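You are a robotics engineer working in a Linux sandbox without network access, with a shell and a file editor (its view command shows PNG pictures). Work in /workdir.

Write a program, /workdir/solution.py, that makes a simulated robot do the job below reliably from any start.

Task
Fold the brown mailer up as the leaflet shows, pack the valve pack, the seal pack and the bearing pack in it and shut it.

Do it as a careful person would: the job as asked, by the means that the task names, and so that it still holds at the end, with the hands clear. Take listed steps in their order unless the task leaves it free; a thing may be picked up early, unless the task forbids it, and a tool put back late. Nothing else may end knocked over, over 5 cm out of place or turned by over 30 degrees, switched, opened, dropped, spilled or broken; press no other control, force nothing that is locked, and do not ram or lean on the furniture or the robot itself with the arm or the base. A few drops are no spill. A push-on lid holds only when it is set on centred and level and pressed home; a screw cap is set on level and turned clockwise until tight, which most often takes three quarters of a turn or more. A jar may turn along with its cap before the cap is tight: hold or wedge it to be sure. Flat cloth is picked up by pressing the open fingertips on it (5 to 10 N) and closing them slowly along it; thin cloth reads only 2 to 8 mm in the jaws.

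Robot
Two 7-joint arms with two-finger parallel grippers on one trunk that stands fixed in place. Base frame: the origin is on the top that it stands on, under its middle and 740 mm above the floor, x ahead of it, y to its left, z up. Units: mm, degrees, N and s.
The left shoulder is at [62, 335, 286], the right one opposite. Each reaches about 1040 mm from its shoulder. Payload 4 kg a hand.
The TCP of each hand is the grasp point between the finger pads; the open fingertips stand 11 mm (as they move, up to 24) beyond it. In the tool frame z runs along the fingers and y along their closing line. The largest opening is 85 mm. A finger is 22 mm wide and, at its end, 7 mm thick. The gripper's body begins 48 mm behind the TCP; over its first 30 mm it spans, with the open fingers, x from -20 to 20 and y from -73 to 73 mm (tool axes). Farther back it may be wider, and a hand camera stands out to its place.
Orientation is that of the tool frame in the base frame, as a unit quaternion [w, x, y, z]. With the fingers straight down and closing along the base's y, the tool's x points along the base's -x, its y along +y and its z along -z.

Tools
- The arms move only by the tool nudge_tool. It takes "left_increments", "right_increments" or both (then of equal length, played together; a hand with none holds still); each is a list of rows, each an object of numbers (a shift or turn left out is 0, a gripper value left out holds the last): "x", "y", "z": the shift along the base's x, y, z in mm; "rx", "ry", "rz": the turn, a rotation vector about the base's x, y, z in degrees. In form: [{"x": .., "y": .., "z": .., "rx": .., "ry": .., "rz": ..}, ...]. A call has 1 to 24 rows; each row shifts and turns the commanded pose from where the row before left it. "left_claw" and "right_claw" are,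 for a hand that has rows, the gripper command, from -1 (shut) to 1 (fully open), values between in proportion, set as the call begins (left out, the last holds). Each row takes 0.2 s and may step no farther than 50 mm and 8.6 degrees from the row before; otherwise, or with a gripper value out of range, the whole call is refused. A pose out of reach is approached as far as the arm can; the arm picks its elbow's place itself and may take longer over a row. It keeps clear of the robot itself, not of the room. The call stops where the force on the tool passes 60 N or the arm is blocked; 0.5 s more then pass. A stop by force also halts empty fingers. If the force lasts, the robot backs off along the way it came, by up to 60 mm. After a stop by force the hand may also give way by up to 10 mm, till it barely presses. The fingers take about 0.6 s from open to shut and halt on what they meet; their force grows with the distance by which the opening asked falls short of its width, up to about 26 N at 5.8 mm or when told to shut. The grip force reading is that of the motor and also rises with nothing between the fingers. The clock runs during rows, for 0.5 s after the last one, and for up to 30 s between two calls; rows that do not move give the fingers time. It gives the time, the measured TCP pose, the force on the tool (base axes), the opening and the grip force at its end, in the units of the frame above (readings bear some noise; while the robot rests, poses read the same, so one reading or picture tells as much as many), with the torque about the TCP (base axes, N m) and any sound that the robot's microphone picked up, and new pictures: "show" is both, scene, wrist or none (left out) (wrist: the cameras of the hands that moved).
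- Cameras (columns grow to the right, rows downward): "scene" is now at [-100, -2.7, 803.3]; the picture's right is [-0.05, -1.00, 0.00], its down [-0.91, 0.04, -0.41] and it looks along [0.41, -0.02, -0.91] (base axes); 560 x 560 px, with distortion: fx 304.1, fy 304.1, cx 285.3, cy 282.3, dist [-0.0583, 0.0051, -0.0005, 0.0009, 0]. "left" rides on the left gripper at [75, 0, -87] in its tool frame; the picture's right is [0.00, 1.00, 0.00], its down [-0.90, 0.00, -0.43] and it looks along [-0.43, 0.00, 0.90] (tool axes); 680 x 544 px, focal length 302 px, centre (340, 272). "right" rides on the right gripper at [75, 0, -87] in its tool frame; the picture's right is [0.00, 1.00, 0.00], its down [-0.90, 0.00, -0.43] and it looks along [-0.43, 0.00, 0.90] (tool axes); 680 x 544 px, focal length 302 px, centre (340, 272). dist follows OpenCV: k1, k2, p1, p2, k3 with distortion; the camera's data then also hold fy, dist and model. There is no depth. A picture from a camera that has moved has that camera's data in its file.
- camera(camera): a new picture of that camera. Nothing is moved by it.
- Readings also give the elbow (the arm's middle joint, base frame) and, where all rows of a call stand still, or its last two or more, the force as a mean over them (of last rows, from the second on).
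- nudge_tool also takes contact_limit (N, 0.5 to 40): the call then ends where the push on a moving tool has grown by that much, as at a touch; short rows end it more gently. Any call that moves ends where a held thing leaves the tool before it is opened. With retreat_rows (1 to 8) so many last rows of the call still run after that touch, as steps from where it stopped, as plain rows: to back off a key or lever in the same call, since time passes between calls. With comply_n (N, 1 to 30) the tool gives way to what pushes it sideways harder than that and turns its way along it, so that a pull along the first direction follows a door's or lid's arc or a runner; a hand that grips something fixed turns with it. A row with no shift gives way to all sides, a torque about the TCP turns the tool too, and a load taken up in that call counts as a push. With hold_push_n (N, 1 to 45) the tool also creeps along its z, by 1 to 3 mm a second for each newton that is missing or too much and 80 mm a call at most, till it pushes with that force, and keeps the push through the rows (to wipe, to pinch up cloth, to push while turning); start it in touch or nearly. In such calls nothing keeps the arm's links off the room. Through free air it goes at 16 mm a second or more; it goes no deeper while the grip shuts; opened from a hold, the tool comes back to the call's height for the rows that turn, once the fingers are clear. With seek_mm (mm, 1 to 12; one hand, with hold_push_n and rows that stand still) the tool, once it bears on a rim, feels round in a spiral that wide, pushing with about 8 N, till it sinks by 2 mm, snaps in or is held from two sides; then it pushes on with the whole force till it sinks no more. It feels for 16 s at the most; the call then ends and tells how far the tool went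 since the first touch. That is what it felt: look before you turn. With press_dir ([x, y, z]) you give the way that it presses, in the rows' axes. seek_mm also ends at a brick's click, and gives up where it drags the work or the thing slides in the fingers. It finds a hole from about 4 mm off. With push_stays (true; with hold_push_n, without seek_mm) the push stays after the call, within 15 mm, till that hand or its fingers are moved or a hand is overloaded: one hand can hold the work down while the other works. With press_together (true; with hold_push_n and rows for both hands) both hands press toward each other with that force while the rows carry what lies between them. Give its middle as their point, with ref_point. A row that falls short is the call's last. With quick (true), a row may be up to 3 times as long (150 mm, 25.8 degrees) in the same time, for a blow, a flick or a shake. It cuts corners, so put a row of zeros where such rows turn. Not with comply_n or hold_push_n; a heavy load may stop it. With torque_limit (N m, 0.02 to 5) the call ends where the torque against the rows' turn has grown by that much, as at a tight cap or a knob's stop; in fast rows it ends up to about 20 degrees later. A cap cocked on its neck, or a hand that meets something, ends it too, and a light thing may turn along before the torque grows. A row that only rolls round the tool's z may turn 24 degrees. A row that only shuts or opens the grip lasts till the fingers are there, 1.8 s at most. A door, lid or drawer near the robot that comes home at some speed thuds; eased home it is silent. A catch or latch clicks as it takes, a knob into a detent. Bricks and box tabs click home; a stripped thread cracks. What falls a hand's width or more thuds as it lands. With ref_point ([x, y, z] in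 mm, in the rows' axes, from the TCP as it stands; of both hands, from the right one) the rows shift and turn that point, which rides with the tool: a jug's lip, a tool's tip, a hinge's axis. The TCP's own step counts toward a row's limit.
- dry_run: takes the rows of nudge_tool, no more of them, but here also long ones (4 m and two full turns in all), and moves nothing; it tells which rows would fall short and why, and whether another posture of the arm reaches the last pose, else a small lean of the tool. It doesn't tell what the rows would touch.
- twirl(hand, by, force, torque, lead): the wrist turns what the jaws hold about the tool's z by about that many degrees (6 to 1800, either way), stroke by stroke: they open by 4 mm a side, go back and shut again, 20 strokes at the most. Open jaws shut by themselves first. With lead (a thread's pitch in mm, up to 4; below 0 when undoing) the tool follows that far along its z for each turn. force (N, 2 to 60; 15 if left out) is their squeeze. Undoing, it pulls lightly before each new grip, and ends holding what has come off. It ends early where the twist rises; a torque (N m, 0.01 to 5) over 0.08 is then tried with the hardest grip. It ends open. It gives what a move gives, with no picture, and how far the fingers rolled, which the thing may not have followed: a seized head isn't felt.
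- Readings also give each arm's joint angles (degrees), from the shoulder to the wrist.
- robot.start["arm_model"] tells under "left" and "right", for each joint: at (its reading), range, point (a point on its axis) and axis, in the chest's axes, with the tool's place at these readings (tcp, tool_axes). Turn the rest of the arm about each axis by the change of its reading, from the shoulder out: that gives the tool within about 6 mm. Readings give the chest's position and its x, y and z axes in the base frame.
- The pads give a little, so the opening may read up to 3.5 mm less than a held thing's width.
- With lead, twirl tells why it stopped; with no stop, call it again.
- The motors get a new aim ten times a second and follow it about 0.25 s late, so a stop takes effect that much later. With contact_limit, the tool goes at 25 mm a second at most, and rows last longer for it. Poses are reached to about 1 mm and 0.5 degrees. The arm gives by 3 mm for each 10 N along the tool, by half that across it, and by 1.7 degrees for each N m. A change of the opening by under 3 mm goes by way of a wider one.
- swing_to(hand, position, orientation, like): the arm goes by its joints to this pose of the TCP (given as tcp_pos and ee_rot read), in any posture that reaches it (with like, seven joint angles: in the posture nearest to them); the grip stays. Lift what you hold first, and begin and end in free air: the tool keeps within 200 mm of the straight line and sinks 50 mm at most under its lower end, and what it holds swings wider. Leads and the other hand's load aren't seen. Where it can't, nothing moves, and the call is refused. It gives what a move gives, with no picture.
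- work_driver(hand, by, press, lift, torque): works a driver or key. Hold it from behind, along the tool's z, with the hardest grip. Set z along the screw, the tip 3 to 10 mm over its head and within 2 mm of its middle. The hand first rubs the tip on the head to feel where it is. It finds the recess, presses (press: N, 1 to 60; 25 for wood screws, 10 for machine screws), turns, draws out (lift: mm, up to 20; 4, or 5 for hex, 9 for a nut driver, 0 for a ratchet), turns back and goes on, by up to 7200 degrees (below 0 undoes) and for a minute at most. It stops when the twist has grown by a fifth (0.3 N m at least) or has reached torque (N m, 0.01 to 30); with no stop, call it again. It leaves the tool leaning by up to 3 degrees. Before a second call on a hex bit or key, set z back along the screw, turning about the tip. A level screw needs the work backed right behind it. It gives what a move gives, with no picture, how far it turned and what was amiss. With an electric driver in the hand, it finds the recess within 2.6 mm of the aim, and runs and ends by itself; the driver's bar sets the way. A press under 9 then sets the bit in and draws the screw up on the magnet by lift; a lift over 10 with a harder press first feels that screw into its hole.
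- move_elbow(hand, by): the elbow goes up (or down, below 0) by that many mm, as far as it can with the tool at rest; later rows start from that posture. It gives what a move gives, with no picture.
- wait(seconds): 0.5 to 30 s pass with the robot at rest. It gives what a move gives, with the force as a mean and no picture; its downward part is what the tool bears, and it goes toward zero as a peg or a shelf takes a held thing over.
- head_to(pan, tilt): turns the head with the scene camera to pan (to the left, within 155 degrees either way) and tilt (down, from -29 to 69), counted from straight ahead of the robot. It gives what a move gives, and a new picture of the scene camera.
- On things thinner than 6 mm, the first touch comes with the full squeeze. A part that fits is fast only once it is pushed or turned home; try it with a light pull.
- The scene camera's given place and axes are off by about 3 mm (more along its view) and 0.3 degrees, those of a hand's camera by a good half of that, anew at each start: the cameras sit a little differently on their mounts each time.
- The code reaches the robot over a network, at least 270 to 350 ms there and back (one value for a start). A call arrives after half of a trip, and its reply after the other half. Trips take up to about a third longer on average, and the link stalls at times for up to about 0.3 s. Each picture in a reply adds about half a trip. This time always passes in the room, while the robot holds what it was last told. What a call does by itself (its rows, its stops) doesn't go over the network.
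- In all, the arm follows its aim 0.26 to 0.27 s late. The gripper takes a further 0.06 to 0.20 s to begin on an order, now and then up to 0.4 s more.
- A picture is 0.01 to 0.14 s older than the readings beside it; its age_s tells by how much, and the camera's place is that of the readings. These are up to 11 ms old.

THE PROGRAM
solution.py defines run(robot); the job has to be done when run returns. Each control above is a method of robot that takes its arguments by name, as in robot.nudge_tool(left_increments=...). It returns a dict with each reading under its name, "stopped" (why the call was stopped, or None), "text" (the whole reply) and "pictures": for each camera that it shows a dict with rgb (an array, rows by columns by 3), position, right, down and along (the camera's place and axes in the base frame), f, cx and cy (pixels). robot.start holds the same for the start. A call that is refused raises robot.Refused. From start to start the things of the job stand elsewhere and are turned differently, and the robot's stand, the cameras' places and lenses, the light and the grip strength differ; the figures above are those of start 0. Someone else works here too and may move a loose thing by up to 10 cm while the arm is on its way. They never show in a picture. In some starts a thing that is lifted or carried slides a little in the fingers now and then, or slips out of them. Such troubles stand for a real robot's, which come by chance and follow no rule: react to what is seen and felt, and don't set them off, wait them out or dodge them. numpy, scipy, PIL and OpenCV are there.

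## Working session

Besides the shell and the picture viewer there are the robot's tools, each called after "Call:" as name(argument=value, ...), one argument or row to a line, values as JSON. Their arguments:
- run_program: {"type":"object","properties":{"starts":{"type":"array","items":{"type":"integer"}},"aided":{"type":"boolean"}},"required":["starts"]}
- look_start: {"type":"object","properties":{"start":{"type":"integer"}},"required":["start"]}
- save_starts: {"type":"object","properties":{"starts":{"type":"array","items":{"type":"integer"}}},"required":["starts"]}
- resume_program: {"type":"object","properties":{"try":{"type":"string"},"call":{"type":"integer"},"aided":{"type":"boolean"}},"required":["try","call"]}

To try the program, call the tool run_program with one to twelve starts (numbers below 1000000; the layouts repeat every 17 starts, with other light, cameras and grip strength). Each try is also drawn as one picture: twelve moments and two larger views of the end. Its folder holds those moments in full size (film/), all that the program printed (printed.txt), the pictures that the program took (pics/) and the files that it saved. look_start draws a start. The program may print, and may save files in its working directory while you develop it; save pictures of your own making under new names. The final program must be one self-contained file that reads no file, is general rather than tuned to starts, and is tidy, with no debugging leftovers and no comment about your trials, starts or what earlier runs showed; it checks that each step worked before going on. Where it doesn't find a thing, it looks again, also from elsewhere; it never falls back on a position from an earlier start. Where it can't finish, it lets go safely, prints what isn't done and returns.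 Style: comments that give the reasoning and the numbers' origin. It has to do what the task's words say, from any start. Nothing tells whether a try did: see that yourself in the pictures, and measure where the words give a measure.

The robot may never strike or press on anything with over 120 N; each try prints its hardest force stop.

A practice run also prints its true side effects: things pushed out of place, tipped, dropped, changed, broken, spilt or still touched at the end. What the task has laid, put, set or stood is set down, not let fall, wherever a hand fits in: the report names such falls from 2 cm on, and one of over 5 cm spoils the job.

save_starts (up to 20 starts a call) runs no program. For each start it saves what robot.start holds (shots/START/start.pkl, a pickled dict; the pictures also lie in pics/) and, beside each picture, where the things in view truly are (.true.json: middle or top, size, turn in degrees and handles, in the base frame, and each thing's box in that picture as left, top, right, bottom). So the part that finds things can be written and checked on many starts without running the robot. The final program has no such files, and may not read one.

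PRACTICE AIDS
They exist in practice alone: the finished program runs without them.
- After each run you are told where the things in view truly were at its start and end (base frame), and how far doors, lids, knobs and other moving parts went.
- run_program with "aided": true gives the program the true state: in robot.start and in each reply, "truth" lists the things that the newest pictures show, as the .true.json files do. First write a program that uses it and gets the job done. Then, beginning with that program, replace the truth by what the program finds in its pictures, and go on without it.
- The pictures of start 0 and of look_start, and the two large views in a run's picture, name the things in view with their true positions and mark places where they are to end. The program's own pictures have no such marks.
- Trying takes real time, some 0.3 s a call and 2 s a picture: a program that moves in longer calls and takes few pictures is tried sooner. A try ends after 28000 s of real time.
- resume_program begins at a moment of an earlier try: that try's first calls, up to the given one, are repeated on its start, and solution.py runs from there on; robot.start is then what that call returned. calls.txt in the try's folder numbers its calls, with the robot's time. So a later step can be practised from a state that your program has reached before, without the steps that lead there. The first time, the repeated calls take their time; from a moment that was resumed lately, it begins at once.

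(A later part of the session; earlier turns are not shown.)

```bash
cd /workdir; cat dev/job.py
```

```text
# ----------------------------------------------------------------- the job

def split(items, *lengths):
    cuts = np.cumsum(lengths).tolist()
    return [items[a:b] for a, b in zip((0, *cuts), (*cuts, None))]


def bent_apart(one, other, panels):
    """How far these panels' corners lie from where they are in the other state, in the mailer frame."""
    return max((np.linalg.norm(one.on(name, PANEL_POINTS[name]) - other.on(name, PANEL_POINTS[name]), axis=1).max()
                for name in panels), default=0)


# The front wall can be gripped from 40 degrees on; the back wall counts as raised from 55.
RAISED = {"front": 40, "back": 55}


class Job:
    def __init__(self, robot):
        self.rig = Rig(robot)
        self.scene = Scene(self.rig)
        self.chooser = self.work = self.hold = self.taken = self.before = self.set_at = None
        self.clicks = 0

    # -- what all steps share

    def holds_so(self, hand, hold):
        """Whether the hand is holding just so already. An overload ends its press."""
        return (hand in self.rig.pressing and self.rig.force(hand)[2] > hold.newtons / 2
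                and max(gap(self.hold.poses[-1], hold.poses[-1])) < 0.5)

    def approach(self, step):
        """Bring one hand to the start of the best plan that it can get to, and the other over the place to hold."""
        rig, box = self.rig, self.scene.box
        for way in self.chooser.pairings(step, box, self.holds_so)[:8]:
            helper = OTHER[way.hand]
            goals = {way.hand: box.place(way.plan.poses[0])}
            if not self.holds_so(helper, way.hold):
                goals[helper] = box.place(way.hold.poses[0])
            self.let_go(goals)
            if rig.go(goals, self.scene.cloud(), {way.hand: way.plan.opening, helper: way.hold.opening}):
                return way
        raise Slip("the arms find no way to work together")

    def hold_down(self, hand, hold):
        rig, box = self.rig, self.scene.box
        for pose, jaws in zip(hold.poses[1:], hold.jaws[1:]):
            rig.stroke(hand, [box.place(pose)], jaws, step=15)
        if hold.opening and not hold.jaws[-1]:
            self.check_card(hand)
        way = -W if hold.push is None else box.axes @ hold.push
        rig.press(hand, hold.newtons, way)
        if hold.newtons > 30:
            rig.brace(hand, hold.newtons, way)
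        self.hold = hold
        self.scene.expect(hold.folds)

    def begin(self, make, *part):
        """Get ready for a step; gives the working hand, its plan and its path.

        The step is planned anew if a look from close by shows the mailer to lie otherwise."""
        scene = self.scene
        for _ in range(3):
            planned = scene.box
            step = make(planned, *part)
            way = self.approach(step)
            off = apart(planned, scene.look())
            if off > 40:
                raise Slip("the mailer lies elsewhere")
            if off < 12 and bent_apart(planned, scene.box, step.folds) < 6:
                break
        if OTHER[way.hand] not in self.rig.pressing:
            self.hold_down(OTHER[way.hand], way.hold)
            scene.look()
        self.check_hold(way.hand)
        self.before = scene.box
        scene.expect(step.folds)
        return way.hand, way.plan, [scene.box.place(pose) for pose in way.plan.poses]

    def check_hold(self, hand):
        if not self.holds_so(OTHER[hand], self.hold):
            raise Slip("the other hand has lost its hold")

    def check_card(self, hand):
        """Card reads about 3 mm in the jaws."""
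        self.rig.gripping.add(hand)
        if not 1 < self.rig.width(hand) < 6:
            raise Slip("the fingers missed the card")

    def take(self, hand, pose):
        self.rig.stroke(hand, [pose], step=25)
        self.rig.move(hand, [pose], 0)
        self.check_card(hand)

    def let_go(self, hands=HANDS):
        rig = self.rig
        for hand in rig.gripping & set(hands):
            rig.gripping.discard(hand)
            at = rig.pose(hand)
            rig.move(hand, [at] * 2 + [drawn(at, 45)], GRIP_JAWS + 8)

    def attempt(self, action, *part):
        """Do an action, as far as it goes, and look what came of it."""
        try:
            self.put_back()
            action(*part)
        except Slip:
            self.let_go()
        self.scene.look()
        if self.scene.in_doubt:
            self.stand_back()
            self.scene.look()
        return self.scene.box

    def stand_back(self):
        self.let_go()
        with contextlib.suppress(Slip):
            self.scene.park()

    def put_back(self):
        """Once the long walls stand, a mailer that has left the work place is drawn back to it by its front wall."""
        rig, scene, planned = self.rig, self.scene, self.scene.box
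        if not self.work or apart(planned, self.work) < 35 or lid_down(planned) > 20:
            return
        ways = [Pairing(0, hand, plan) for plan in grips([planned], "front") for hand in HANDS]
        if tow := self.chooser.tow(planned, self.work, ways, AT_A_PINCH):
            hand, (approach, grip) = tow.grip.hand, tow.grip.plan.poses
            self.let_go()
            if (rig.go({hand: planned.place(approach), OTHER[hand]: tow.aside}, scene.cloud(), {hand: GRIP_JAWS})
                    and apart(planned, scene.look()) < 6):
                self.take(hand, scene.box.place(grip))
                self.drag(tow)
                self.let_go()
                scene.look()

    def insist(self, panel, aim, least, action, *part):
        """Repeat an action till the panel rests at the aim; in the end the least will do."""
        for _ in range(4):
            if self.attempt(action, *part).folds[panel] >= aim:
                return
        if self.scene.box.folds[panel] < least:
            raise Trouble("a panel does not stay folded")

    # -- front and back walls

    def raise_long_walls(self):
        scene = self.scene
        scene.survey()
        self.chooser = Chooser(self.rig, scene.room)
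        work, tip = self.chooser.places(scene.box)
        for _ in range(14):
            if not any(scene.box.folds.values()):
                self.clear_way(work, tip)
            box = scene.box
            tipped = box.folds["back"] > RAISED["back"]
            if tipped and apart(box, work) < 20:
                self.work = work
                return self.insist("front", 72, 62, self.overfold)
            if box.folds["front"] > RAISED["front"]:
                self.attempt(self.haul, None if tipped else tip, work)
            elif tipped or box.folds["front"] or self.chooser.direct_way(box, tip):
                self.attempt(self.prise, "front")
            else:
                self.attempt(self.swing, tip)
        raise Trouble("the long walls do not come up")

    def swing(self, goal):
        found = self.chooser.swing(self.scene.box, goal)
        if not found:
            raise Trouble("there is no room to work on the mailer")
        pivot, angle, _ = found
        hand, _, path = self.begin(swinging, pivot, angle)
        self.scene.box = swung(self.scene.box, pivot, angle)
        self.rig.stroke(hand, path[1:], step=15)

    def prise(self, panel):
        """The finger comes down lightly on the table, and is pushed on against the edge till it has its bite."""
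        rig = self.rig
        hand, plan, (_, low, *path) = self.begin(prising_up, panel)
        push, deeper = self.scene.box.axes @ plan.push, 0
        rig.brace(OTHER[hand], self.hold.newtons, -W, 0.45 * BITE_N * push)
        rig.stroke(hand, [low], rest=1)
        bearing, height = rig.force(hand)[2], min(rig.point(hand, END + corner)[2] for corner in FINGERTIP)
        lift = (bearing - 2.5) / 3 if bearing > 1.5 else -np.clip(height + 0.5, 0.5, 2.5)
        *arc, off = [shifted(pose, lift * W) for pose in path]
        for _ in range(4):
            rig.stroke(hand, [shifted(arc[0], deeper * push)], step=6, rest=2)
            # Friction on the table is no part of the bite.
            missing = BITE_N + rig.force(hand) @ push + 0.5 * max(rig.force(hand)[2], 0)
            if abs(missing) < 3.5 or self.before.folds[panel] >= 6:
                break
            deeper += np.clip(missing / 1.5, -3, 5)
        else:
            if missing > BITE_N / 2:
                rig.move(hand, [shifted(low, 15 * W)])
                raise Slip("no edge was felt")
        rig.stroke(hand, [shifted(pose, deeper * max(cos(angle), 0) * push) for pose, angle in zip(arc, PRISED)])
        rig.stroke(hand, [off])

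    def haul(self, tip, work):
        """With the front wall in hand: to the tipping place, the floor tipped, on to the work place; as far as one grip serves."""
        rig, scene, chooser = self.rig, self.scene, self.chooser
        planned = scene.box
        for tow in chooser.hauls(planned, tip, work):
            hand, poses = tow.grip.hand, tow.grip.plan.poses
            if rig.go({hand: planned.place(poses[0]), OTHER[hand]: tow.aside}, scene.cloud(), {hand: CARRY_JAWS}):
                break
        else:
            raise Trouble("no arm can move the mailer")
        if apart(planned, scene.look()) > 12:
            return
        scene.expect({"front": CARRIED})
        self.take(hand, scene.box.place(poses[1]))
        # The wall's edge sticks on a pad as the jaws draw it upright, so the grip ends up to 6 mm short.
        short = np.clip(rig.pose(hand)[0][2] - poses[1][0][2], 0, 8) * W @ poses[1][1]
        poses = [shifted(pose, pose[1] @ short) for pose in poses]
        tow = tow._replace(grip=tow.grip._replace(plan=tow.grip.plan._replace(poses=poses)))
        try:
            self.drag(tow)
            if tow.grip.hold:
                self.tip_floor(tow.grip)
                tow = chooser.tow(scene.box, work, [tow.grip], AT_A_PINCH)
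                if tow and rig.go({OTHER[hand]: tow.aside}, scene.cloud()):
                    self.drag(tow)
        finally:
            scene.expect({"front": 58})
        _, bending, easing, _ = split(self.in_hand(hand, poses), 2, 4, 3)
        rig.stroke(hand, bending, rest=8)
        rig.stroke(hand, easing)
        self.let_go()

    def in_hand(self, hand, poses):
        """The path of a grip on the front wall, shifted to where the hand has it now."""
        path = [self.scene.box.place(pose) for pose in poses]
        return [shifted(pose, (self.rig.aim[hand][0] - path[1][0]) * (1, 1, 0)) for pose in path]

    def drag(self, tow):
        """The wall is lifted by 1 mm on the way, which eases the friction."""
        path = [state.place(tow.grip.plan.poses[1]) for state in tow.way]
        self.scene.box = self.scene.box.moved(tow.way[-1].x, tow.way[-1].y, tow.way[-1].yaw)
        self.rig.stroke(tow.grip.hand, [shifted(pose, W) for pose in path[1:]] + path[-1:], step=25)

    def tip_floor(self, grip):
        """The other hand holds the back wall flat till the floor stands upright.

        From there the floor itself pins the crease to the table, as a strut
        with 14 N, and can go on to 141 degrees."""
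        rig, scene, hand, helper = self.rig, self.scene, grip.hand, OTHER[grip.hand]
        if not rig.go({helper: scene.look().place(grip.hold.poses[0])}, scene.cloud(), {helper: 0}):
            raise Slip("the other hand cannot get to the lid")
        box = scene.look()
        self.hold_down(helper, grip.hold)
        _, up, over, back = split(self.in_hand(hand, grip.plan.poses), 2 + len(LEFT_OFF), len(TIP_UP), len(TIP_OVER))
        scene.expect(self.chooser.tipping.folds)
        rig.stroke(hand, up + [shifted(up[-1], -3.5 * W)], rest=2)
        sink = 3.5 + np.clip((14 - rig.force(hand)[2]) / 3.3, -2, 3)
        rig.stroke(hand, [shifted(up[-1], -sink * W)])
        upright = tipping_states(box)[len(TIP_UP) - 1]
        if not any(rig.go({helper: aside}, upright.to_base(upright.points())) for aside in self.chooser.waits(box, grip)):
            rig.stroke(hand, up[::-1] + back[-1:])
            raise Slip("the other hand cannot leave the lid")
        rig.stroke(hand, [shifted(pose, -sink * share * W) for pose, share in zip(over, (1, 0.8, 0.5, 0, 0, 0))])
        rig.wait(CREEP)
        rig.stroke(hand, back)
        scene.expect({"front": CARRIED}, LOCKED * 2)
        scene.look()

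    def overfold(self):
        hand, _, path = self.begin(overfolding)
        self.rig.stroke(hand, path[1:-4], rest=12)
        self.rig.stroke(hand, path[-4:])

    # -- ears and side walls

    def fold_ears(self):
        for ear in EARS:
            self.insist(ear, 70, 58, self.fold_ear, ear)

    def fold_ear(self, ear):
        # It may have been bent back against something as its wall rose.
        self.scene.doubts[ear] = MOVED
        hand, _, path = self.begin(ear_folding, ear)
        self.scene.doubts[PANELS[ear][0]] = MOVED / 3
        self.rig.stroke(hand, path[1:-3], rest=3)
        self.rig.stroke(hand, path[-3:])

    def raise_outer_walls(self):
        for s in (1, -1):
            self.raise_outer_wall(s)

    def raise_outer_wall(self, s):
        """The outer wall is lifted by the inner one, which can be gripped once it stands at 40 degrees to the table."""
        for _ in range(6):
            if sum(self.scene.box.folds[name, s] for name in ("outer", "top", "inner")) < 40:
                self.attempt(self.prise, ("inner", s))
            elif self.attempt(self.bend, outer_lifting, s).folds["outer", s] >= 38:
                return
        if self.scene.box.folds["outer", s] < 28:
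            raise Trouble("an outer wall does not stay up")

    def bend(self, make, *part):
        """Grip an end panel, take it round, wait a moment and ease it back."""
        hand, _, path = self.begin(make, *part)
        self.take(hand, path[1])
        self.check_hold(hand)
        self.rig.stroke(hand, path[2:-3], rest=3)
        self.rig.stroke(hand, path[-3:])
        self.let_go([hand])

    def roll_inner_walls(self):
        """Each of a wall's two tabs clicks home. Failing the clicks, a wall that stays upright by itself is locked too."""
        for s in (1, -1):
            self.clicks = 0
            for _ in range(4):
                if self.scene.box.folds["outer", s] < 25:
                    self.raise_outer_wall(s)
                self.attempt(self.roll, s)
                if self.clicks >= 2:
                    break
            else:
                if self.scene.box.folds["outer", s] < 82:
                    raise Trouble("an inner wall does not stay in its slots")
                self.expect_locked(s)

    def expect_locked(self, s):
        self.scene.expect(UPRIGHT | {"back": 87} | {ear: min(self.scene.box.folds[ear], 100) for ear in EARS}, 3)
        self.scene.expect(side_folds(s, 90, 180) | {ear: 90 for ear in EARS if ear[1] == s}, LOCKED)

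    def roll(self, s):
        rig, scene = self.rig, self.scene
        free = scene.box
        # The other hand may have brushed these walls.
        scene.doubts |= {("outer", s): MOVED, ("inner", s): MOVED}
        hand, _, path = self.begin(rolling, s)
        helper, scene.box = OTHER[hand], self.before
        if min(scene.box.folds[name] for name in UPRIGHT) < 80:
            self.let_walls_out(helper, free)
            raise Slip("the long walls were not drawn upright")
        _, bending, closing, (*pinching, pinch) = split(path, 1, len(BENDING) + 1, len(CLOSING) - 1)
        level = rig.pose(helper)[0][2]
        try:
            for poses, jaws in [(bending, None), (closing, None), *(([pose] * 2, jaws) for pose, jaws in zip(pinching, ROLL_JAWS[1:]))]:
                rig.stroke(hand, poses, jaws, step=15)
                if level - rig.pose(helper)[0][2] > 8:
                    raise Slip("the box has slipped from under the other hand")
                if np.linalg.norm(rig.force(hand)) > 25 or rig.width(hand) > rig.opening[hand] + 9:
                    raise Slip("the inner wall has caught on something")
            if not free.rolled():
                # From 91 degrees on, the long walls' corners would catch the side wall's top: the ears are let go.
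                rig.move(helper, [shifted(rig.pose(helper), mm * W) for mm in (2, 4, 6)], rig.width(helper) + 15)
            for _ in range(3):
                if self.press_home(hand, pinch):
                    break
                rig.move(hand, [shifted(pinch, 2 * W)] * 2, ROLL_JAWS[-2])
        finally:
            at = rig.pose(hand)
            rig.move(hand, [shifted(at, 4 * W)] * 2 + [shifted(at, 80 * W - 12 * free.axes[:, 1])], rig.width(hand) + (16 if self.clicks >= 2 else 28))
            if self.clicks >= 2:
                self.expect_locked(s)
            else:
                scene.expect(side_folds(s, 55, 100))
                self.let_walls_out(helper, free)

    def let_walls_out(self, hand, free):
        """The hand on the ears goes back the way it came, so that it drags none of them along."""
        if not free.rolled():
            for pose, jaws in list(zip(self.hold.poses, self.hold.jaws))[-2::-1]:
                self.rig.move(hand, [shifted(self.scene.box.place(pose), 3 * W)], jaws, step=15)
            self.scene.expect({name: free.folds[name] for name in self.hold.folds})

    def press_home(self, hand, pinch):
        """Only a full pinch brings the tabs over their slots, but it also jams them: the jaws ease while the palm presses."""
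        rig = self.rig
        rig.stroke(hand, [pinch] * 2, 0)
        if not 7 < rig.width(hand) < 14 or rig.force(hand)[2] > 28:
            raise Slip("the jaws did not close on the three layers of card")
        for jaws in (0, 6, 9.5):
            rig.move(hand, [rig.aim[hand]], jaws, rest=6, hold_push_n=45, press_dir=[0, 0, -1])
            self.clicks += rig.reply["text"].count("click")
            if self.clicks >= 2:
                return True
        return False

    # -- packs

    def clear_way(self, work, tip):
        """Set packs aside that the card would sweep along, or that lie where the hands will work."""
        scene = self.scene
        box = scene.box
        way = self.chooser.direct_way(box, tip) or (self.chooser.swing(box, tip) or [[]])[-1]
        self.taken = swept_by([box, *way, *towed(tip, work)], 12) | swept_by([work.folded({"back": 90})], 40)
        for name in list(scene.packs) * 3:
            if name in scene.packs and read(self.taken, scene.packs[name].points()).any():
                with contextlib.suppress(Trouble):
                    self.carry(name, self.spare_places)
                if name not in scene.packs:
                    scene.search(name)
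                scene.look()

    def spare_places(self, name):
        others = [cv2.convexHull(pack.corners(15)[:, :2].astype(np.float32))[:, 0] for n, pack in self.scene.packs.items() if n != name]
        return self.chooser.spare_places(self.scene.packs[name], self.taken | painted(others))

    def berths(self, name):
        return [berth(self.scene.box, name, self.scene.packs[name].size[1])]

    def pack_all(self):
        for name in BERTHS:
            self.pack(name)

    def pack(self, name):
        """A pack that no arm can both grip and set in its berth is first moved to where it can be gripped upright."""
        scene = self.scene
        for _ in range(7):
            if name not in scene.packs and not scene.search(name):
                raise Trouble(f"the {name} is not in sight")
            if stowed(scene.packs[name], scene.box):
                del scene.packs[name]
                return
            with contextlib.suppress(Slip):
                self.put_back()
                direct = self.chooser.carries(scene.packs[name], self.berths(name), scene.box)
                self.carry(name, self.berths if direct else self.spare_places)
        raise Trouble(f"the {name} could not be brought into the box")

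    def reach_over(self, name, targets):
        """Hover over a pack and see it from there; gives the hand, its grasp and the target."""
        rig, scene = self.rig, self.scene
        for _ in range(4):
            pack = scene.packs[name]
            for hand, grasp, target in self.chooser.carries(pack, targets(name), scene.box)[:8]:
                over, above = (shifted(within(pose, grasp.poses[0]), HOVER * W) for pose in (pack.pose(), target))
                aside = rig.parked(OTHER[hand], rig.survey(hand, stack([over, above]), grasp.opening)[1])
                if (aside and rig.can_carry(hand, over, above, aside, scene.cloud(without=name))
                        and rig.go({hand: over, OTHER[hand]: aside}, scene.cloud(), {hand: grasp.opening})):
                    break
            else:
                raise Trouble(f"no arm can move the {name}")
            seen = scene.search(name, pack)
            if not seen:
                break
            # A pack looks the same from both ends.
            spin = wrap(2 * (seen.yaw - pack.yaw)) / 2
            scene.packs[name] = seen._replace(yaw=pack.yaw + spin)
            if seen.size == pack.size and abs(spin) < 15 and np.linalg.norm(within(seen.pose(), grasp.poses[0])[0] - rig.pose(hand)[0] + HOVER * W) < 25:
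                return hand, grasp, target
        raise Slip(f"the {name} was lost from sight")

    def carry(self, name, targets):
        rig, scene = self.rig, self.scene
        hand, grasp, target = self.reach_over(name, targets)
        pack, width = scene.packs.pop(name), grasp.jaws[0]
        take = within(pack.pose(), grasp.poses[0])

        def check():
            if abs(rig.width(hand) - width) > 8:
                raise Slip(f"the {name} is not in the hand")

        def bring(place, in_box):
            if not rig.go({hand: shifted(within(place, grasp.poses[0]), HOVER * W)}, scene.cloud()):
                raise Slip(f"there is no way for the {name}")
            if in_box:
                berth_in_box = scene.box.local(place)
                place = scene.look().place(berth_in_box)
            down = within(place, grasp.poses[0])
            rig.stroke(hand, [shifted(down, 68 * W)])
            check()
            if not self.lower(hand, down[0][2]):
                rig.move(hand, [shifted(down, HOVER * W)])
                raise Slip(f"the {name} does not get down to its place")
            rig.laden.discard(hand)
            # Where it was set down as planned, it need not be looked for.
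            if rig.width(hand) > 12:
                (x, y, _), axes = place
                scene.packs[name] = pack._replace(x=x, y=y, yaw=np.degrees(np.arctan2(axes[1, 0], axes[0, 0])))

        try:
            rig.stroke(hand, [shifted(take, 28 * W)], step=30)
            rig.stroke(hand, [take], step=5, contact_limit=6)
            rig.move(hand, [take] * 2, 0)
            rig.gripping.add(hand)
            rig.laden.add(hand)
            check()
            rig.stroke(hand, [shifted(take, HOVER * W)], step=30)
            check()
            try:
                bring(target, targets == self.berths)
            except Slip:
                check()
                bring(pack.pose(), False)
        finally:
            if hand in rig.laden and rig.width(hand) > 12:
                self.lower(hand)
            rig.gripping.discard(hand)
            rig.laden.discard(hand)
            at = rig.pose(hand)
            rig.move(hand, [at] * 2 + [shifted(drawn(at, 25), 60 * W)], width + 10)

    def lower(self, hand, level=np.inf):
        """Lower what the hand holds till it bears on something. False if that is more than a pack's height over the level."""
        rig = self.rig
        for _ in range(2):
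            height = rig.point(hand, reach(rig.width(hand)) * W)[2]
            if rig.move(hand, [shifted(rig.aim[hand], (2 - height) * W)], step=5, contact_limit=3) == "out of reach":
                rig.raise_elbow(hand, 0)
            elif rig.pose(hand)[0][2] < level + 22:
                return True
        return False

    # -- the lid

    def fold_flaps(self):
        for s in (1, -1):
            self.insist(("wing", s), 81, 72, self.fold_wing, s)
        self.insist("tuck", 45, 35, self.bend, tuck_folding)

    def fold_wing(self, s):
        """The finger goes on till the crease resists, and waits there while the card creeps."""
        rig = self.rig
        hand, _, path = self.begin(wing_folding, s)
        rig.stroke(hand, path[1:-3])
        rig.move(hand, [shifted(path[-4], -10 * self.before.axes @ self.before.panel("lid")[0][:, 2])], step=2, contact_limit=3.5)
        rig.wait(CREEP)
        rig.stroke(hand, path[-3:])

    def shut_lid(self):
        """With its tuck flap outside the front wall the lid springs back to 60 degrees or less, so one that stays lower has it inside."""
        for _ in range(8):
            down = lid_down(self.scene.box)
            if down > 85:
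                return
            if down < 30:
                self.attempt(self.push_lid)
            elif down < 68:
                self.attempt(self.shut)
            else:
                self.attempt(self.push_lid, 94, 91)
        raise Trouble("the lid does not stay shut")

    def push_lid(self, *angles):
        rig = self.rig
        hand, _, path = self.begin(lid_lowering, *angles)
        try:
            for poses, rest in zip(split(path[1:-2], 3, 3), (0, 0, 10)):
                self.check_hold(hand)
                rig.stroke(hand, poses, step=15, rest=rest, contact_limit=12)
            rig.stroke(hand, path[-2:])
        except Slip:
            rig.move(hand, [shifted(rig.pose(hand), 20 * W)])
            raise

    def shut(self):
        rig = self.rig
        hand, _, path = self.begin(shutting)
        bending, entering, closing = split(path, 8, 2)
        try:
            rig.stroke(hand, bending, step=15)
            self.check_hold(hand)
            rig.stroke(hand, entering, contact_limit=8)
            rig.stroke(hand, closing, step=15, rest=5)
        finally:
            rig.move(hand, [shifted(rig.pose(hand), 60 * W)], step=12)


STAGES = [("raise the front and back walls", Job.raise_long_walls), ("fold the ears in", Job.fold_ears),
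          ("raise the outer walls", Job.raise_outer_walls), ("roll the inner walls into their slots", Job.roll_inner_walls),
          ("pack the three packs", Job.pack_all), ("fold the lid's wings and tuck flap", Job.fold_flaps),
          ("shut the lid", Job.shut_lid)]


def run(robot):
    job = Job(robot)
    for k, (_, stage) in enumerate(STAGES):
        try:
            stage(job)
        except (Trouble, robot.Refused) as why:
            print(f"Stopped: {why}. Not done: " + "; ".join(name for name, _ in STAGES[k:]) + ".")
            break
    if job.scene.box:
        job.stand_back()
```

```bash
cd /workdir; cat dev/scene.py; cat dev/see.py
```

```text
# --------------------------------------------------------------- the scene

# A pack counts as found from SURE on. A fit is poor if more than STRAY of its outline shows no card;
# the finished box is smaller, and its shaded inside shows little colour.
SURE, STRAY = 0.5, 0.06
# Degrees by which a fold may be off: of a panel that was just worked on, and of one that is locked in.
MOVED, LOCKED = 15.0, 1.5
# The same in mm for the place: of a mailer that was held or left alone, and of one that has slid.
STAYED, SLID = 1.5, 6.0


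def is_good(fit):
    return fit.stray < STRAY * (1 + fit.box.rolled()) and fit.edges > 60


class Scene:
    """What is known of the room, the mailer and the packs that lie about, and the looks that keep it true."""

    def __init__(self, rig):
        self.rig, self.eyes = rig, Eyes(rig)
        self.room, self.box, self.packs = None, None, {}
        # box is the mailer as expected, seen the mailer at the last look that fitted well.
        self.seen, self.in_doubt, self.doubts = None, False, {}

    def cloud(self, without=None):
        """Points on all that a hand could brush."""
        return np.vstack([self.box.to_base(self.box.points()), *(pack.points() for name, pack in self.packs.items() if name != without)])

    def head_view(self, pan, tilt=60):
        return self.eyes.view("scene", self.rig.turn_head(pan, tilt))

    def head_to(self, point):
        """The head turns about an axis 160 mm behind the origin, 800 mm up."""
        x, y = point[0] + 160, point[1]
        return self.head_view(np.degrees(np.arctan2(y, x)), min(np.degrees(np.arctan2(800, np.hypot(x, y) - 60)), 68))

    def panorama(self):
        return [self.head_view(pan) for pan in (-125, -60, 125, 60, 0)]

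    def survey(self):
        rig, eyes = self.rig, self.eyes
        views = [eyes.view(camera, rig.robot.start["pictures"][camera]) for camera in CAMERA_NAMES]
        for hand in HANDS:
            rig.take_posture(hand, 25)
        for _ in range(2):
            views += self.panorama()
            table = find_table([view for view in views if view.camera == "scene"])
            self.box = table and find_blank(views, table)
            if self.box:
                break
            # The arms may hide it: they go straight up, and all cameras look again.
            rig.play({hand: [shifted(rig.aim[hand], 120 * W)] for hand in HANDS})
            views += [eyes.view(hand) for hand in HANDS]
        else:
            raise Trouble("the mailer is not in sight")
        eyes.learn_colours(views, self.box)
        fit = eyes.fit(views, self.box, {}, 8)
        eyes.adopt(fit)
        self.box = self.seen = fit.box
        self.room = Room([view for view in views if view.camera == "scene"], table, self.box)
        rig.obstacles.append(lambda points: self.room.gap(points))
        # From where they wait, the arms hide other parts of the table.
        self.park()
        views += [self.head_to(foot) for foot, *_ in self.room.leaflets if foot[0] > 0] + [eyes.view(hand) for hand in HANDS]
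        self.room = Room([view for view in views if view.camera == "scene"], table, self.box)
        self.find_packs(PACK_SIZES, itertools.chain([views], self.tour()))

    def park(self, hands=HANDS):
        return self.rig.go({hand: pose for hand in hands if (pose := self.rig.parked(hand))}, self.cloud())

    def expect(self, folds, doubt=MOVED):
        """Take these creases to be folded about so till the next look. Those that were never bent stay flat."""
        self.box = self.box.folded(folds)
        self.doubts |= {name: doubt for name, angle in folds.items() if angle}

    def look(self):
        """Find the mailer's place and folds anew, starting from what is expected."""
        eyes = self.eyes
        views = [self.head_to(self.box.origin), *map(eyes.view, HANDS)]
        fit, slid = (self.fitted(views, self.box, far) for far in (STAYED, SLID))
        if slid.edges > 1.15 * fit.edges and agreement(views, slid.box) > agreement(views, fit.box):
            fit = slid
        if is_good(fit) and fit.edges > 150 and not any(self.box.folds[ear] for ear in EARS):
            eyes.adopt(fit)
        guesses = self.other_guesses(views)
        while not is_good(fit) and (guess := next(guesses, None)):
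            fit = max(fit, self.fitted(views, guess, SLID), key=lambda fit: agreement(views, fit.box))
        # Card creeps, a panel may still lean on the finger that bent it, and what stays hidden stays in doubt.
        self.doubts |= {name: max(np.hypot(fit.spread[name], 2.5), 0.6 * doubt) for name, doubt in self.doubts.items()
                        if doubt > LOCKED and fit.spread[name] < 3.3}
        self.doubts = {name: doubt for name, doubt in self.doubts.items() if name not in EARS}
        self.box, self.in_doubt = fit.box, not is_good(fit)
        self.seen = self.seen if self.in_doubt else self.box
        return self.box

    def other_guesses(self, views):
        """The last step may have come to nothing, the mailer may have slid, or someone may have moved it."""
        earlier = [self.seen] * (self.seen is not self.box)
        yield from earlier
        yield climbed(views, self.box)
        if not any(self.seen.folds.values()) and (blank := find_blank(views, self.room.table)):
            yield blank.folded(self.box.folds)
        for box in [self.box, *earlier]:
            yield climbed(views, sought(views, box))

    def fitted(self, views, guess, far):
        """The better of two fits: from the guess, and from the folds that a sweep of each doubtful panel finds."""
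        other = guess
        for name in PANELS:
            if self.doubts.get(name, 0) > MOVED / 2:
                found = swept(views, other, name)
                # From 45 degrees on an ear is seen against other card; then the way it was folded tells more than its outline.
                if name not in EARS or found.folds[name] < 45:
                    other = found
        guesses = [guess, other][:1 + (max(abs(other.folds[name] - guess.folds[name]) for name in PANELS) > 10)]
        loose = {name: min(doubt, 4) if name in EARS else doubt for name, doubt in self.doubts.items()}
        fits = [self.eyes.fit(views, box, loose, far) for box in guesses]
        return max(fits, key=lambda fit: agreement(views, fit.box))

    def tour(self):
        """Views from ever new places: each hand looks into the box, if that stands, and down all round its arm's foot."""
        places = [(hand, self.rig.overhead(hand, bearing, 380, 240)) for bearing in (0, 65, -50, 130) for hand in HANDS]
        if self.box.rolled():
            inside = [(hand, self.box.place(((0, 0, 130), frame(-W, side)))) for hand in HANDS for side in (U, -U, -V)]
            places.insert(0, max(inside, key=lambda item: self.rig.survey(item[0], stack(item[1:]), 85)[0][0]))
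        for hand, pose in places:
            if self.rig.go({hand: pose}, self.cloud()):
                yield [self.eyes.view(hand), self.head_to(pose[0])]

    def search(self, name, last=None):
        """A pack, looked for from where the hands are and then from elsewhere; it may have been moved or have tumbled."""
        rig = self.rig
        near = last[:2] if last else min((rig.pose(hand)[0] for hand in HANDS), key=lambda place: place[2])
        views = [*map(self.eyes.view, HANDS), self.head_to(near)]
        pack, odds = fit_pack(views, name, [last[:2]], tumbled=last.size != PACK_SIZES[name]) if last else (None, 0)
        if odds > SURE:
            self.packs[name] = pack
        else:
            self.find_packs([name], itertools.chain([views], self.tour()), tumbled=True)
        return self.packs.get(name)

    def find_packs(self, names, looks, tumbled=False):
        """Go on looking till each of these packs has been seen well; failing that, the best sight of it counts."""
        sure = dict.fromkeys(names, 0)
        for name in names:
            self.packs.pop(name, None)
        for views in looks:
            seeds = pack_seeds(views, self.room.open)
            for name in [name for name in names if sure[name] < SURE]:
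                pack, odds = fit_pack(views, name, seeds, tumbled=tumbled)
                if pack and odds > sure[name]:
                    self.packs[name], sure[name] = pack, odds
            if min(sure.values()) >= SURE:
                return

# ------------------------------------------------------------------ seeing

CAMERA_NAMES = ("scene", *HANDS)
ROUND = np.array([unit(p) for p in itertools.product((-1, 0, 1), repeat=3) if any(p)])


def disc(radius):
    return cv2.getStructuringElement(cv2.MORPH_ELLIPSE, (2 * radius + 1,) * 2)


def opened(mask, radius):
    return cv2.morphologyEx(mask.astype(np.uint8), cv2.MORPH_OPEN, disc(radius))


def grown(mask, radius):
    return cv2.dilate(mask.astype(np.uint8), disc(radius)) > 0


def robot_parts(rig, camera):
    """The robot as convex sets of points, a little too big, without the parts behind this camera."""
    links = [((-50, 0, 0), (15, 0, 90), 62), ((0, 0, 100), (-160, 0, 750), 33)]
    parts = []
    for hand in HANDS:
        joints = rig.joint_places(hand)
        chain = [joints[0] * (1, 1, 0), *joints[1:]]
        links += list(zip(chain, chain[1:], (62, 72, 68, 66, 56, 54)))[:4 if hand == camera else 6]
        corners = hand_corners(rig.pose(hand), float(round(rig.width(hand))), 2.5).reshape(-1, 8, 3)
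        parts += [corners[0], *corners[7 if hand == camera else 1:]]
    return parts + [np.vstack([a + r * ROUND, b + r * ROUND]) for a, b, r in links]


class View:
    """A picture without lens distortion, and what its pixels show by their colour."""

    def __init__(self, camera, picture, parts, load, mount, level):
        self.camera, self.rgb = camera, picture["rgb"]
        self.focal = np.array([picture["f"], picture.get("fy", picture["f"])])
        self.centre = np.array([picture["cx"], picture["cy"]]) - 0.5
        self.given = np.array(picture["position"], float), np.column_stack([picture[k] for k in ("right", "down", "along")])
        self.remount(mount)
        if "dist" in picture:
            lens = np.vstack([np.column_stack([np.diag(self.focal), self.centre]), W])
            self.rgb = cv2.undistort(self.rgb, lens, np.array(picture["dist"], float))
        red, green, blue = np.moveaxis(cv2.GaussianBlur(self.rgb.astype(np.float32), (0, 0), 0.8), -1, 0)
        # Shares of the whole light stay the same in the arms' shadows. In warmth the
        # card reads 0.15 to 0.28, by the camera's cast (level), and white 0.2 less.
        self.light = red + green + blue + 20
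        self.warm, self.green, self.blue = ((3 * c + 20 - self.light) / self.light for c in (red, green, blue))
        self.yellow = (self.blue < -0.34) & (self.green > 0.11) & (red > green)
        self.table = (self.green > 0.075) & (green > red + 3) & (green > blue + 3) & ~self.yellow
        self.robot, self.load = self.covered(parts), load
        self.classify(level)

    def classify(self, level):
        # In deep shade the card is lit by the green table and loses warmth, and under 70 no colour can be told.
        self.level, self.tan = level, self.warm - level + np.interp(self.light, (130, 300), (0.16, 0.1))
        self.card = (self.tan > 0) & ~self.yellow
        # The table tints the robot a little, so only strong colours count as seen past it.
        past = (self.card | self.yellow | self.table & (self.green > 0.11) | (self.blue > 0.25)) & (self.light > 150)
        self.hidden = grown(opened(self.robot & ~past, 1), 3) | (self.light < 70) & ~self.card

    def remount(self, mount):
        """Correct the camera's given place by a shift (mm) and a turn (degrees) in its own axes."""
        place, axes = self.given
        self.place, self.axes = place + axes @ mount[:3], axes @ Rotation.from_rotvec(mount[3:], degrees=True).as_matrix()

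    def local(self, points):
        return (points - self.place) @ self.axes

    def project(self, points):
        local = self.local(points)
        return local[..., :2] / np.maximum(local[..., 2:], 8) * self.focal + self.centre

    def drawn(self, polygons):
        mask = np.zeros(self.rgb.shape[:2], np.uint8)
        for polygon in polygons:
            cv2.fillPoly(mask, [(np.clip(polygon, -8000, 8000) * 8).round().astype(np.int32)], 1, shift=3)
        return mask

    def covered(self, bodies):
        """The pixels that convex sets of points cover."""
        return self.drawn([cv2.convexHull(self.project(p).astype(np.float32)) for p in bodies if (self.local(p)[:, 2] > 15).any()]) > 0

    def sample(self, image, pixels, outside=0):
        pixels = pixels.astype(np.float32)
        return cv2.remap(image.astype(np.float32), pixels[..., 0], pixels[..., 1], cv2.INTER_LINEAR, borderValue=outside)

    def silhouette(self, box):
        return self.drawn([self.project(face) for face in box.faces()])

    def agreement(self, box):
        """How much card, and how much else, shows inside the mailer's outline, in square mm."""
        inside = (self.silhouette(box) > 0) & ~self.hidden
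        # Packs may show in the hand, and in the box once that stands.
        packs = self.load + [box.to_base(CORNERS * (92, 56, 11) + 14 * W)] * (box.rolled() == 2)
        scale = max(np.linalg.norm(box.origin - self.place), 250) / self.focal[0]
        return np.array([np.count_nonzero(inside & self.card), np.count_nonzero(inside & ~self.card & ~self.covered(packs))]) * scale ** 2

    def edges(self, box, mm):
        """Where the card's edge shows within so many mm of the mailer's outline.

        For each point of the outline that it is found at: the point, its
        panel, the way that moves it outward in the picture, and how far out
        the edge lies (mm)."""
        points, along, normal, panel = box.rims()
        local = self.local(points)
        scale = np.maximum(local[:, 2], 1) / self.focal[0]
        across = (self.project(points + along) - self.project(points)) @ [[0, -1], [1, 0]]
        across /= np.linalg.norm(across, axis=1, keepdims=True) + 1e-9
        points, normal, panel, local, scale = (np.concatenate([a, a]) for a in (points, normal, panel, local, scale))
        across = np.concatenate([across, -across])
        way = np.column_stack([across, -(across * local[:, :2]).sum(1) / np.maximum(local[:, 2], 1)]) @ self.axes.T
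        points = points + HINGE_W * normal * np.sign((normal * way).sum(1, keepdims=True))
        pixels = self.project(points)
        covered = self.sample(self.silhouette(box), pixels[:, None] + across[:, None] * [[-3], [2.2], [4], [7]], 1) > 0.3
        keep = covered[:, 0] & ~covered[:, 1:].any(1) & (local[:, 2] > 50)
        points, panel, way, scale, pixels, across = (a[keep] for a in (points, panel, way, scale, pixels, across))
        if not keep.any():
            return points, panel, way, scale, scale
        steps = np.arange(-44, 45)
        line = pixels[:, None] + across[:, None] * steps[:, None]
        tan, hidden = self.sample(self.tan, line), self.sample(self.hidden, line, 1)
< truncated lines 280-359 >
...r off as
        its point is in doubt, and that doubt shrinks from step to step."""
        doubt = block_diag(np.diag(np.array([far, far, far / 2.5, *loose.values()]) ** 2), self.doubt)
        prior = np.linalg.inv(doubt)
        moves = np.array([[name in line_of(panel) for name in loose] for panel in PANELS]).reshape(len(PANELS), -1)
        change, box = np.zeros(len(prior)), guess
        for share in np.geomspace(1.2, 0.07, 9):
            stiffness, pull, fitting = prior.copy(), -prior @ change, 0
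            for view in views:
                view.remount(self.mount(view.camera, self.mounts + change[-18:]))
                points, panel, way, out, scale = view.edges(box, 2.5 + 20 * share)
                turning = lambda axis, about: np.radians((np.cross(axis, points - about) * way).sum(1))
                columns = [way[:, 0], way[:, 1], turning(W, box.origin)]
                columns += [turning(*box.crease(name)) * moves[panel, k] for k, name in enumerate(loose)]
                for camera in CAMERA_NAMES:
                    own = -1.0 * (camera == view.camera)
                    columns += [own * way @ a for a in view.axes.T] + [own * turning(a, view.place) for a in view.axes.T]
                slopes = np.column_stack(columns)
                # An edge is good to half a pixel and the outline to 0.7 mm; neighbours err alike, so count one in five.
                noise = np.hypot(0.7, scale / 2)
                band = np.hypot(2 * noise, share * np.sqrt((slopes @ doubt * slopes).sum(1)))
                weights = 0.2 / noise ** 2 / (1 + (out / band) ** 2) ** 2
                stiffness += slopes.T @ (slopes * weights[:, None])
                pull += slopes.T @ (out * weights)
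                fitting += np.count_nonzero(abs(out) < 1.5 * noise)
            change += np.linalg.solve(stiffness, pull)
            box = guess.moved(guess.x + change[0], guess.y + change[1], guess.yaw + change[2]).folded(
                {name: guess.folds[name] + angle for name, angle in zip(loose, change[3:])})
        doubt = np.linalg.inv(stiffness)
        card, other = sum(view.agreement(box) for view in views)
        return Fit(box, dict(zip(("x", "y", "yaw", *loose), np.sqrt(np.diag(doubt)))), fitting, other / max(card + other, 1),
                   self.mounts + change[-18:], doubt[-18:, -18:])

    def adopt(self, fit):
        """Keep the mounts of a good fit. Fits share their errors, so some doubt always stays."""
        self.mounts, self.doubt = fit.mounts, fit.doubt + np.diag((0.06 * MOUNT_SPREAD) ** 2)


# spread: what is left open of the place and of each fold; edges: how many points
# of the outline lie on an edge; stray: the share of the outline that shows no card.
Fit = collections.namedtuple("Fit", "box spread edges stray mounts doubt")


# ---------------------------------------------------------------- the room
# Maps look straight down on the table, in cells of 4 mm; rows run along x.

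CELL = 4.0
MAP_FROM = np.array([-900.0, -1300.0])
MAP = MAP_FROM + CELL * np.moveaxis(np.mgrid[:550, :650], 0, -1)


def mapped(views, what, height=0.0):
    """For each cell, in how many views it shows what(view)."""
    points = np.dstack([MAP, np.full(MAP.shape[:2], height)])
    return sum(view.sample(what(view), view.project(points)) for view in views)


def cells(points):
    """Points of the base frame as (column, row) of the maps."""
    return ((np.asarray(points)[..., :2] - MAP_FROM) / CELL)[..., ::-1]


def read(image, points):
    """A map's values at points of the base frame."""
    index = np.clip(cells(points).round().astype(int), 0, np.array(image.shape[::-1]) - 1)
    return image[index[..., 1], index[..., 0]]


def painted(polygons):
    mask = np.zeros(MAP.shape[:2], np.uint8)
    for polygon in polygons:
        cv2.fillPoly(mask, [(cells(polygon) * 8).round().astype(np.int32)], 1, shift=3)
    return mask


def blobs(mask, least):
    """The places of the cells of each patch of at least so many square mm, the largest first."""
    _, labels, stats, _ = cv2.connectedComponentsWithStats(mask.astype(np.uint8))
    areas = stats[1:, cv2.CC_STAT_AREA] * CELL ** 2
    return [MAP[labels == k + 1] for k in np.argsort(-areas) if areas[k] >= least]


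class Rectangle:
    """The least rectangle round points on the table; its first axis is the long one."""

    def __init__(self, points):
        middle, size, angle = cv2.minAreaRect(np.asarray(points, np.float32))
        self.middle, self.half = np.array(middle), np.sort(size)[::-1] / 2
        self.yaw = angle + 90 * (size[1] > size[0])
        self.axes = turn(W, self.yaw)[:2, :2]

    def local(self, points):
        return (np.asarray(points)[..., :2] - self.middle) @ self.axes

    def inside(self, points):
        """How far inside the points lie."""
        return (self.half - abs(self.local(points))).min(-1)


def find_blank(views, table):
    """The flat blank's place to a few mm: where its outline takes in most card and least else."""
    votes = mapped(views, lambda view: np.where(view.hidden, 0, 2.0 * view.card - 1), CARD)
    votes = (np.clip(votes, -1, 1) * np.where(table.inside(MAP) > -60, 1, 0)).astype(np.float32)
    best, half = (0, None), 85
    for yaw in range(0, 360, 4):
        box = Mailer(*(MAP_FROM + half * CELL), yaw)
        shape = painted(box.faces())[:2 * half + 1, :2 * half + 1].astype(np.float32)
        _, score, _, (column, row) = cv2.minMaxLoc(cv2.matchTemplate(votes, shape, cv2.TM_CCORR))
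        best = max(best, (score / shape.sum(), Mailer(*MAP[row + half, column + half], yaw)), key=lambda item: item[0])
    return best[1] if best[0] > 0.3 else None


def find_table(views):
    """The table is green. So is a shadow on the wall to a camera with that cast, but not half as much."""
    seen = mapped(views, lambda view: ~view.robot)
    green = mapped(views, lambda view: view.green * ~view.robot) / np.maximum(seen, 0.5)
    table = mapped(views, lambda view: view.table & ~view.robot) > 0.5
    if not (table & (green > 0.11)).any():
        return None
    own, others = np.median(green[table & (green > 0.11)]), np.percentile(green[(seen > 0.5) & (green < 0.11)], 70)
    patches = blobs(opened(table & (green > others + 0.4 * (own - others)), 4), 15000)
    return Rectangle(np.vstack(patches)) if patches else None


def wall_beyond(views, table, back, end):
    """How far beyond this end of the table a wall stands, by where the floor, 740 mm down, meets its darker skirting.

    Where none shows, 170 mm are left for other furniture."""
    out, ahead = np.arange(-20, 181, 5), np.arange(450, 1500, 25)
    places = table.middle + (table.half[0] + out[:, None, None]) * end - ahead[:, None] * back
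    points, light, count = np.dstack([places, np.full(places.shape[:2], -740)]), 0, 0
    for view in views:
        sight = view.place + (points - view.place) * view.place[2] / (view.place[2] + 740)
        seen = (view.sample(~view.robot, view.project(points)) > 0.99) & (table.inside(sight) < -30) & (view.local(points)[..., 2] > 0)
        light, count = light + seen * view.sample(view.light, view.project(points)), count + seen
    light = np.ma.masked_where(count == 0, light / np.maximum(count, 1))
    # Shadows fade in gradually; the skirting has half the light of the floor 40 mm before it.
    ratio = np.ma.median(light[8:] / light[:-8], 1).filled(1)
    return float(out[8 + ratio.argmin()] - 10 if ratio.min() < 0.8 else 170)


class Room:
    """The table, the leaflet that stands at its back and the walls that may stand round it."""

    def __init__(self, views, table, box):
        self.table = table
        other = mapped(views, lambda view: ~view.table & ~view.robot & (view.light > 200))
        other = other > mapped(views, lambda view: view.table & ~view.hidden) + 0.5
        other = opened(other & (table.inside(MAP) > 8) & ~grown(painted(box.faces()), 3), 7)
        # Glare can bleach the table too, but only the leaflet has brown drawings on it.
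        brown = mapped(views, lambda view: view.card & ~view.robot) > 0.5
        patches = [patch for patch in blobs(other, 5000) if read(brown, patch).sum() * CELL ** 2 > 500]
        hulls = [cv2.convexHull(np.vstack(patches).astype(np.float32))[:, 0]] if patches else []
        self.open = (table.inside(MAP) > 0) & ~grown(painted(hulls), 3)
        self.back = table.axes[:, 1] * np.sign(table.local(hulls[0].mean(0) if hulls else 2 * table.middle - box.origin[:2])[1])
        ends = [s * table.axes[:, 0] for s in (1, -1)]
        self.walls = [(self.back, table.half[1] + 20), *((end, table.half[0] + wall_beyond(views, table, self.back, end)) for end in ends)]
        self.leaflets = []
        for hull in hulls:
            # It stands on the long side of its patch that faces the table's front. It is 420 mm wide, hidden or not,
            # and the shadow under it takes some 10 mm off the patch.
            corners = cv2.approxPolyDP(hull, 9, True)[:, 0]
            sides = [(a, b) for a, b in zip(corners, np.roll(corners, -1, 0)) if ((a + b) / 2 - hull.mean(0)) @ self.back < 0]
            a, b = max(sides, key=lambda side: abs(np.subtract(*side) @ table.axes[:, 0]) - abs(np.subtract(*side) @ self.back))
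            rear = unit((b - a) @ [[0, 1], [-1, 0]])
            rear *= np.sign(rear @ self.back)
            self.leaflets.append(((a + b) / 2 - 10 * rear, rear, 210 + abs(420 - np.linalg.norm(b - a)) / 2))

    def gap(self, points):
        """Distance to the walls and to the leaflet, an A3 board that leans back by 27 degrees.

        A wall is taken to stand at the table's back; the front is where a person would stand."""
        places, z = points[..., :2] - self.table.middle, points[..., 2]
        gap = np.min([far - places @ way for way, far in self.walls], 0)
        for foot, rear, half in self.leaflets:
            places = points[..., :2] - foot
            beyond = np.stack([abs(places @ (rear[1], -rear[0])) - half, z * sin(27) - places @ rear * cos(27), z - 270])
            gap = np.minimum(gap, np.linalg.norm(np.maximum(beyond, 0), axis=0) + np.minimum(beyond.max(0), 0))
        return gap


# --------------------------------------------------------------- the packs

PACK_SIZES = {"valve pack": (85, 40, 20), "seal pack": (60, 45, 17), "bearing pack": (75, 35, 17)}


class Pack(collections.namedtuple("Pack", "x y yaw size base")):
    """A pack as it lies: size is its length, width and height that way up, base the height that it lies on."""

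    def pose(self):
        return np.array([self.x, self.y, self.base]), turn(W, self.yaw)

    def corners(self, spare=0.0):
        middle = (self.x, self.y, self.base + self.size[2] / 2)
        return CORNERS * (np.divide(self.size, 2) + (spare, spare, 0)) @ turn(W, self.yaw).T + middle

    def points(self):
        grid = np.stack(np.meshgrid(*(np.linspace(-a / 2, a / 2, 2 + int(a / 10)) for a in self.size)), -1).reshape(-1, 3)
        return grid @ turn(W, self.yaw).T + (self.x, self.y, self.base + self.size[2] / 2)


def likeness(view, name):
    """How much each pixel looks like this pack: its own colour counts fully, its white label less."""
    blue = (view.blue > 0.2) & ~view.table
    plain = ~(blue | view.yellow | view.card | view.table)
    if name == "bearing pack":
        # Its dark rim is so thin that from afar it only darkens the table's green.
        own = grown(plain, 2) & (view.light < 0.85 * cv2.blur(view.light, (21, 21)))
        plain = grown(plain, 1)
    else:
        own = blue if name == "valve pack" else view.yellow
    # Blurred into the label, yellow takes on the card's colour.
    plain |= view.card & grown(own, 3) & (name == "seal pack")
    return np.where(view.hidden, 0, np.where(own, 1, np.where(plain, 0.8, -1))).astype(np.float32), own


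def fit_pack(views, name, seeds, base=0.0, tumbled=False):
    """The pack near one of the seeds whose outline takes in most of its colours, and how sure that is (0 to 1)."""
    looks = [(view, *likeness(view, name)) for view in views]

    def sums(pack, spare=0.0):
        """Likeness, own colour and visible area inside the outline, summed over the views."""
        total = np.zeros(3)
        for view, like, own in looks:
            outline = view.project(pack.corners(spare))
            low, high = np.clip(np.int32([outline.min(0), outline.max(0) + 2]), 0, like.shape[::-1])
            if (high > low).all() and view.local(pack.corners())[:, 2].min() > 40:
                window = slice(low[1], high[1]), slice(low[0], high[0])
                mask = np.zeros(like[window].shape, np.uint8)
                cv2.fillConvexPoly(mask, cv2.convexHull(np.int32((outline - low) * 8)), 255, cv2.LINE_AA, 3)
                total += [(mask * image[window]).sum(dtype=float) for image in (like, own, ~view.hidden)]
        return total

    def climb(pack, steps):
        best = sums(pack)[0]
        for step in steps:
            for _ in range(8):
                moves = [pack._replace(**{key: getattr(pack, key) + s * step * (1 + (key == "yaw"))})
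                         for key in ("x", "y", "yaw") for s in (1, -1)]
                scores = [sums(move)[0] for move in moves]
                if max(scores) <= best:
                    break
                best, pack = max(scores), moves[np.argmax(scores)]
        return pack

    def sureness(pack):
        """Its colours must fill the outline and end there."""
        (like, own, seen), around = sums(pack), sums(pack, 7)
        ring = (around[0] - like) / max(around[2] - seen, 1)
        return (like / max(seen, 1) - (1 + ring) / 2) * min(8 * own / max(seen, 1), 1) * min(seen / (150 * 255), 1)

    length, width, height = PACK_SIZES[name]
    found = []
    for x, y in seeds:
        # A pack that has slipped from the hand may have come to lie on its side.
        for size, odds in (((length, width, height), 1), ((length, height, width), 0.85), ((width, height, length), 0.7))[:1 + 2 * tumbled]:
            tries = [Pack(x, y, yaw, size, base) for yaw in range(0, 180, 20)]
            if sums(tries[0], 15)[1] > 10 * 255:
                pack = climb(max(tries, key=lambda pack: sums(pack)[0]), (8, 4, 2))
                found.append((sureness(pack) * odds, pack))
    sure, pack = max(found, key=lambda item: item[0], default=(0, None))
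    return (climb(pack, (1, 0.5)), sure) if sure > 0.3 else (None, sure)


def pack_seeds(views, free):
    """Middles of small patches on the free part of the table that are neither table nor card."""
    seeds = []
    for view in views:
        other = mapped([view], lambda view: ~view.table & ~(view.card & ~grown(view.yellow, 3)) & ~view.hidden, 15) > 0.5
        for patch in blobs(opened(other & free, 1), 500):
            if len(patch) * CELL ** 2 < 12000 and all(np.linalg.norm(patch.mean(0) - seed) > 20 for seed in seeds):
                seeds.append(patch.mean(0))
    return seeds
```

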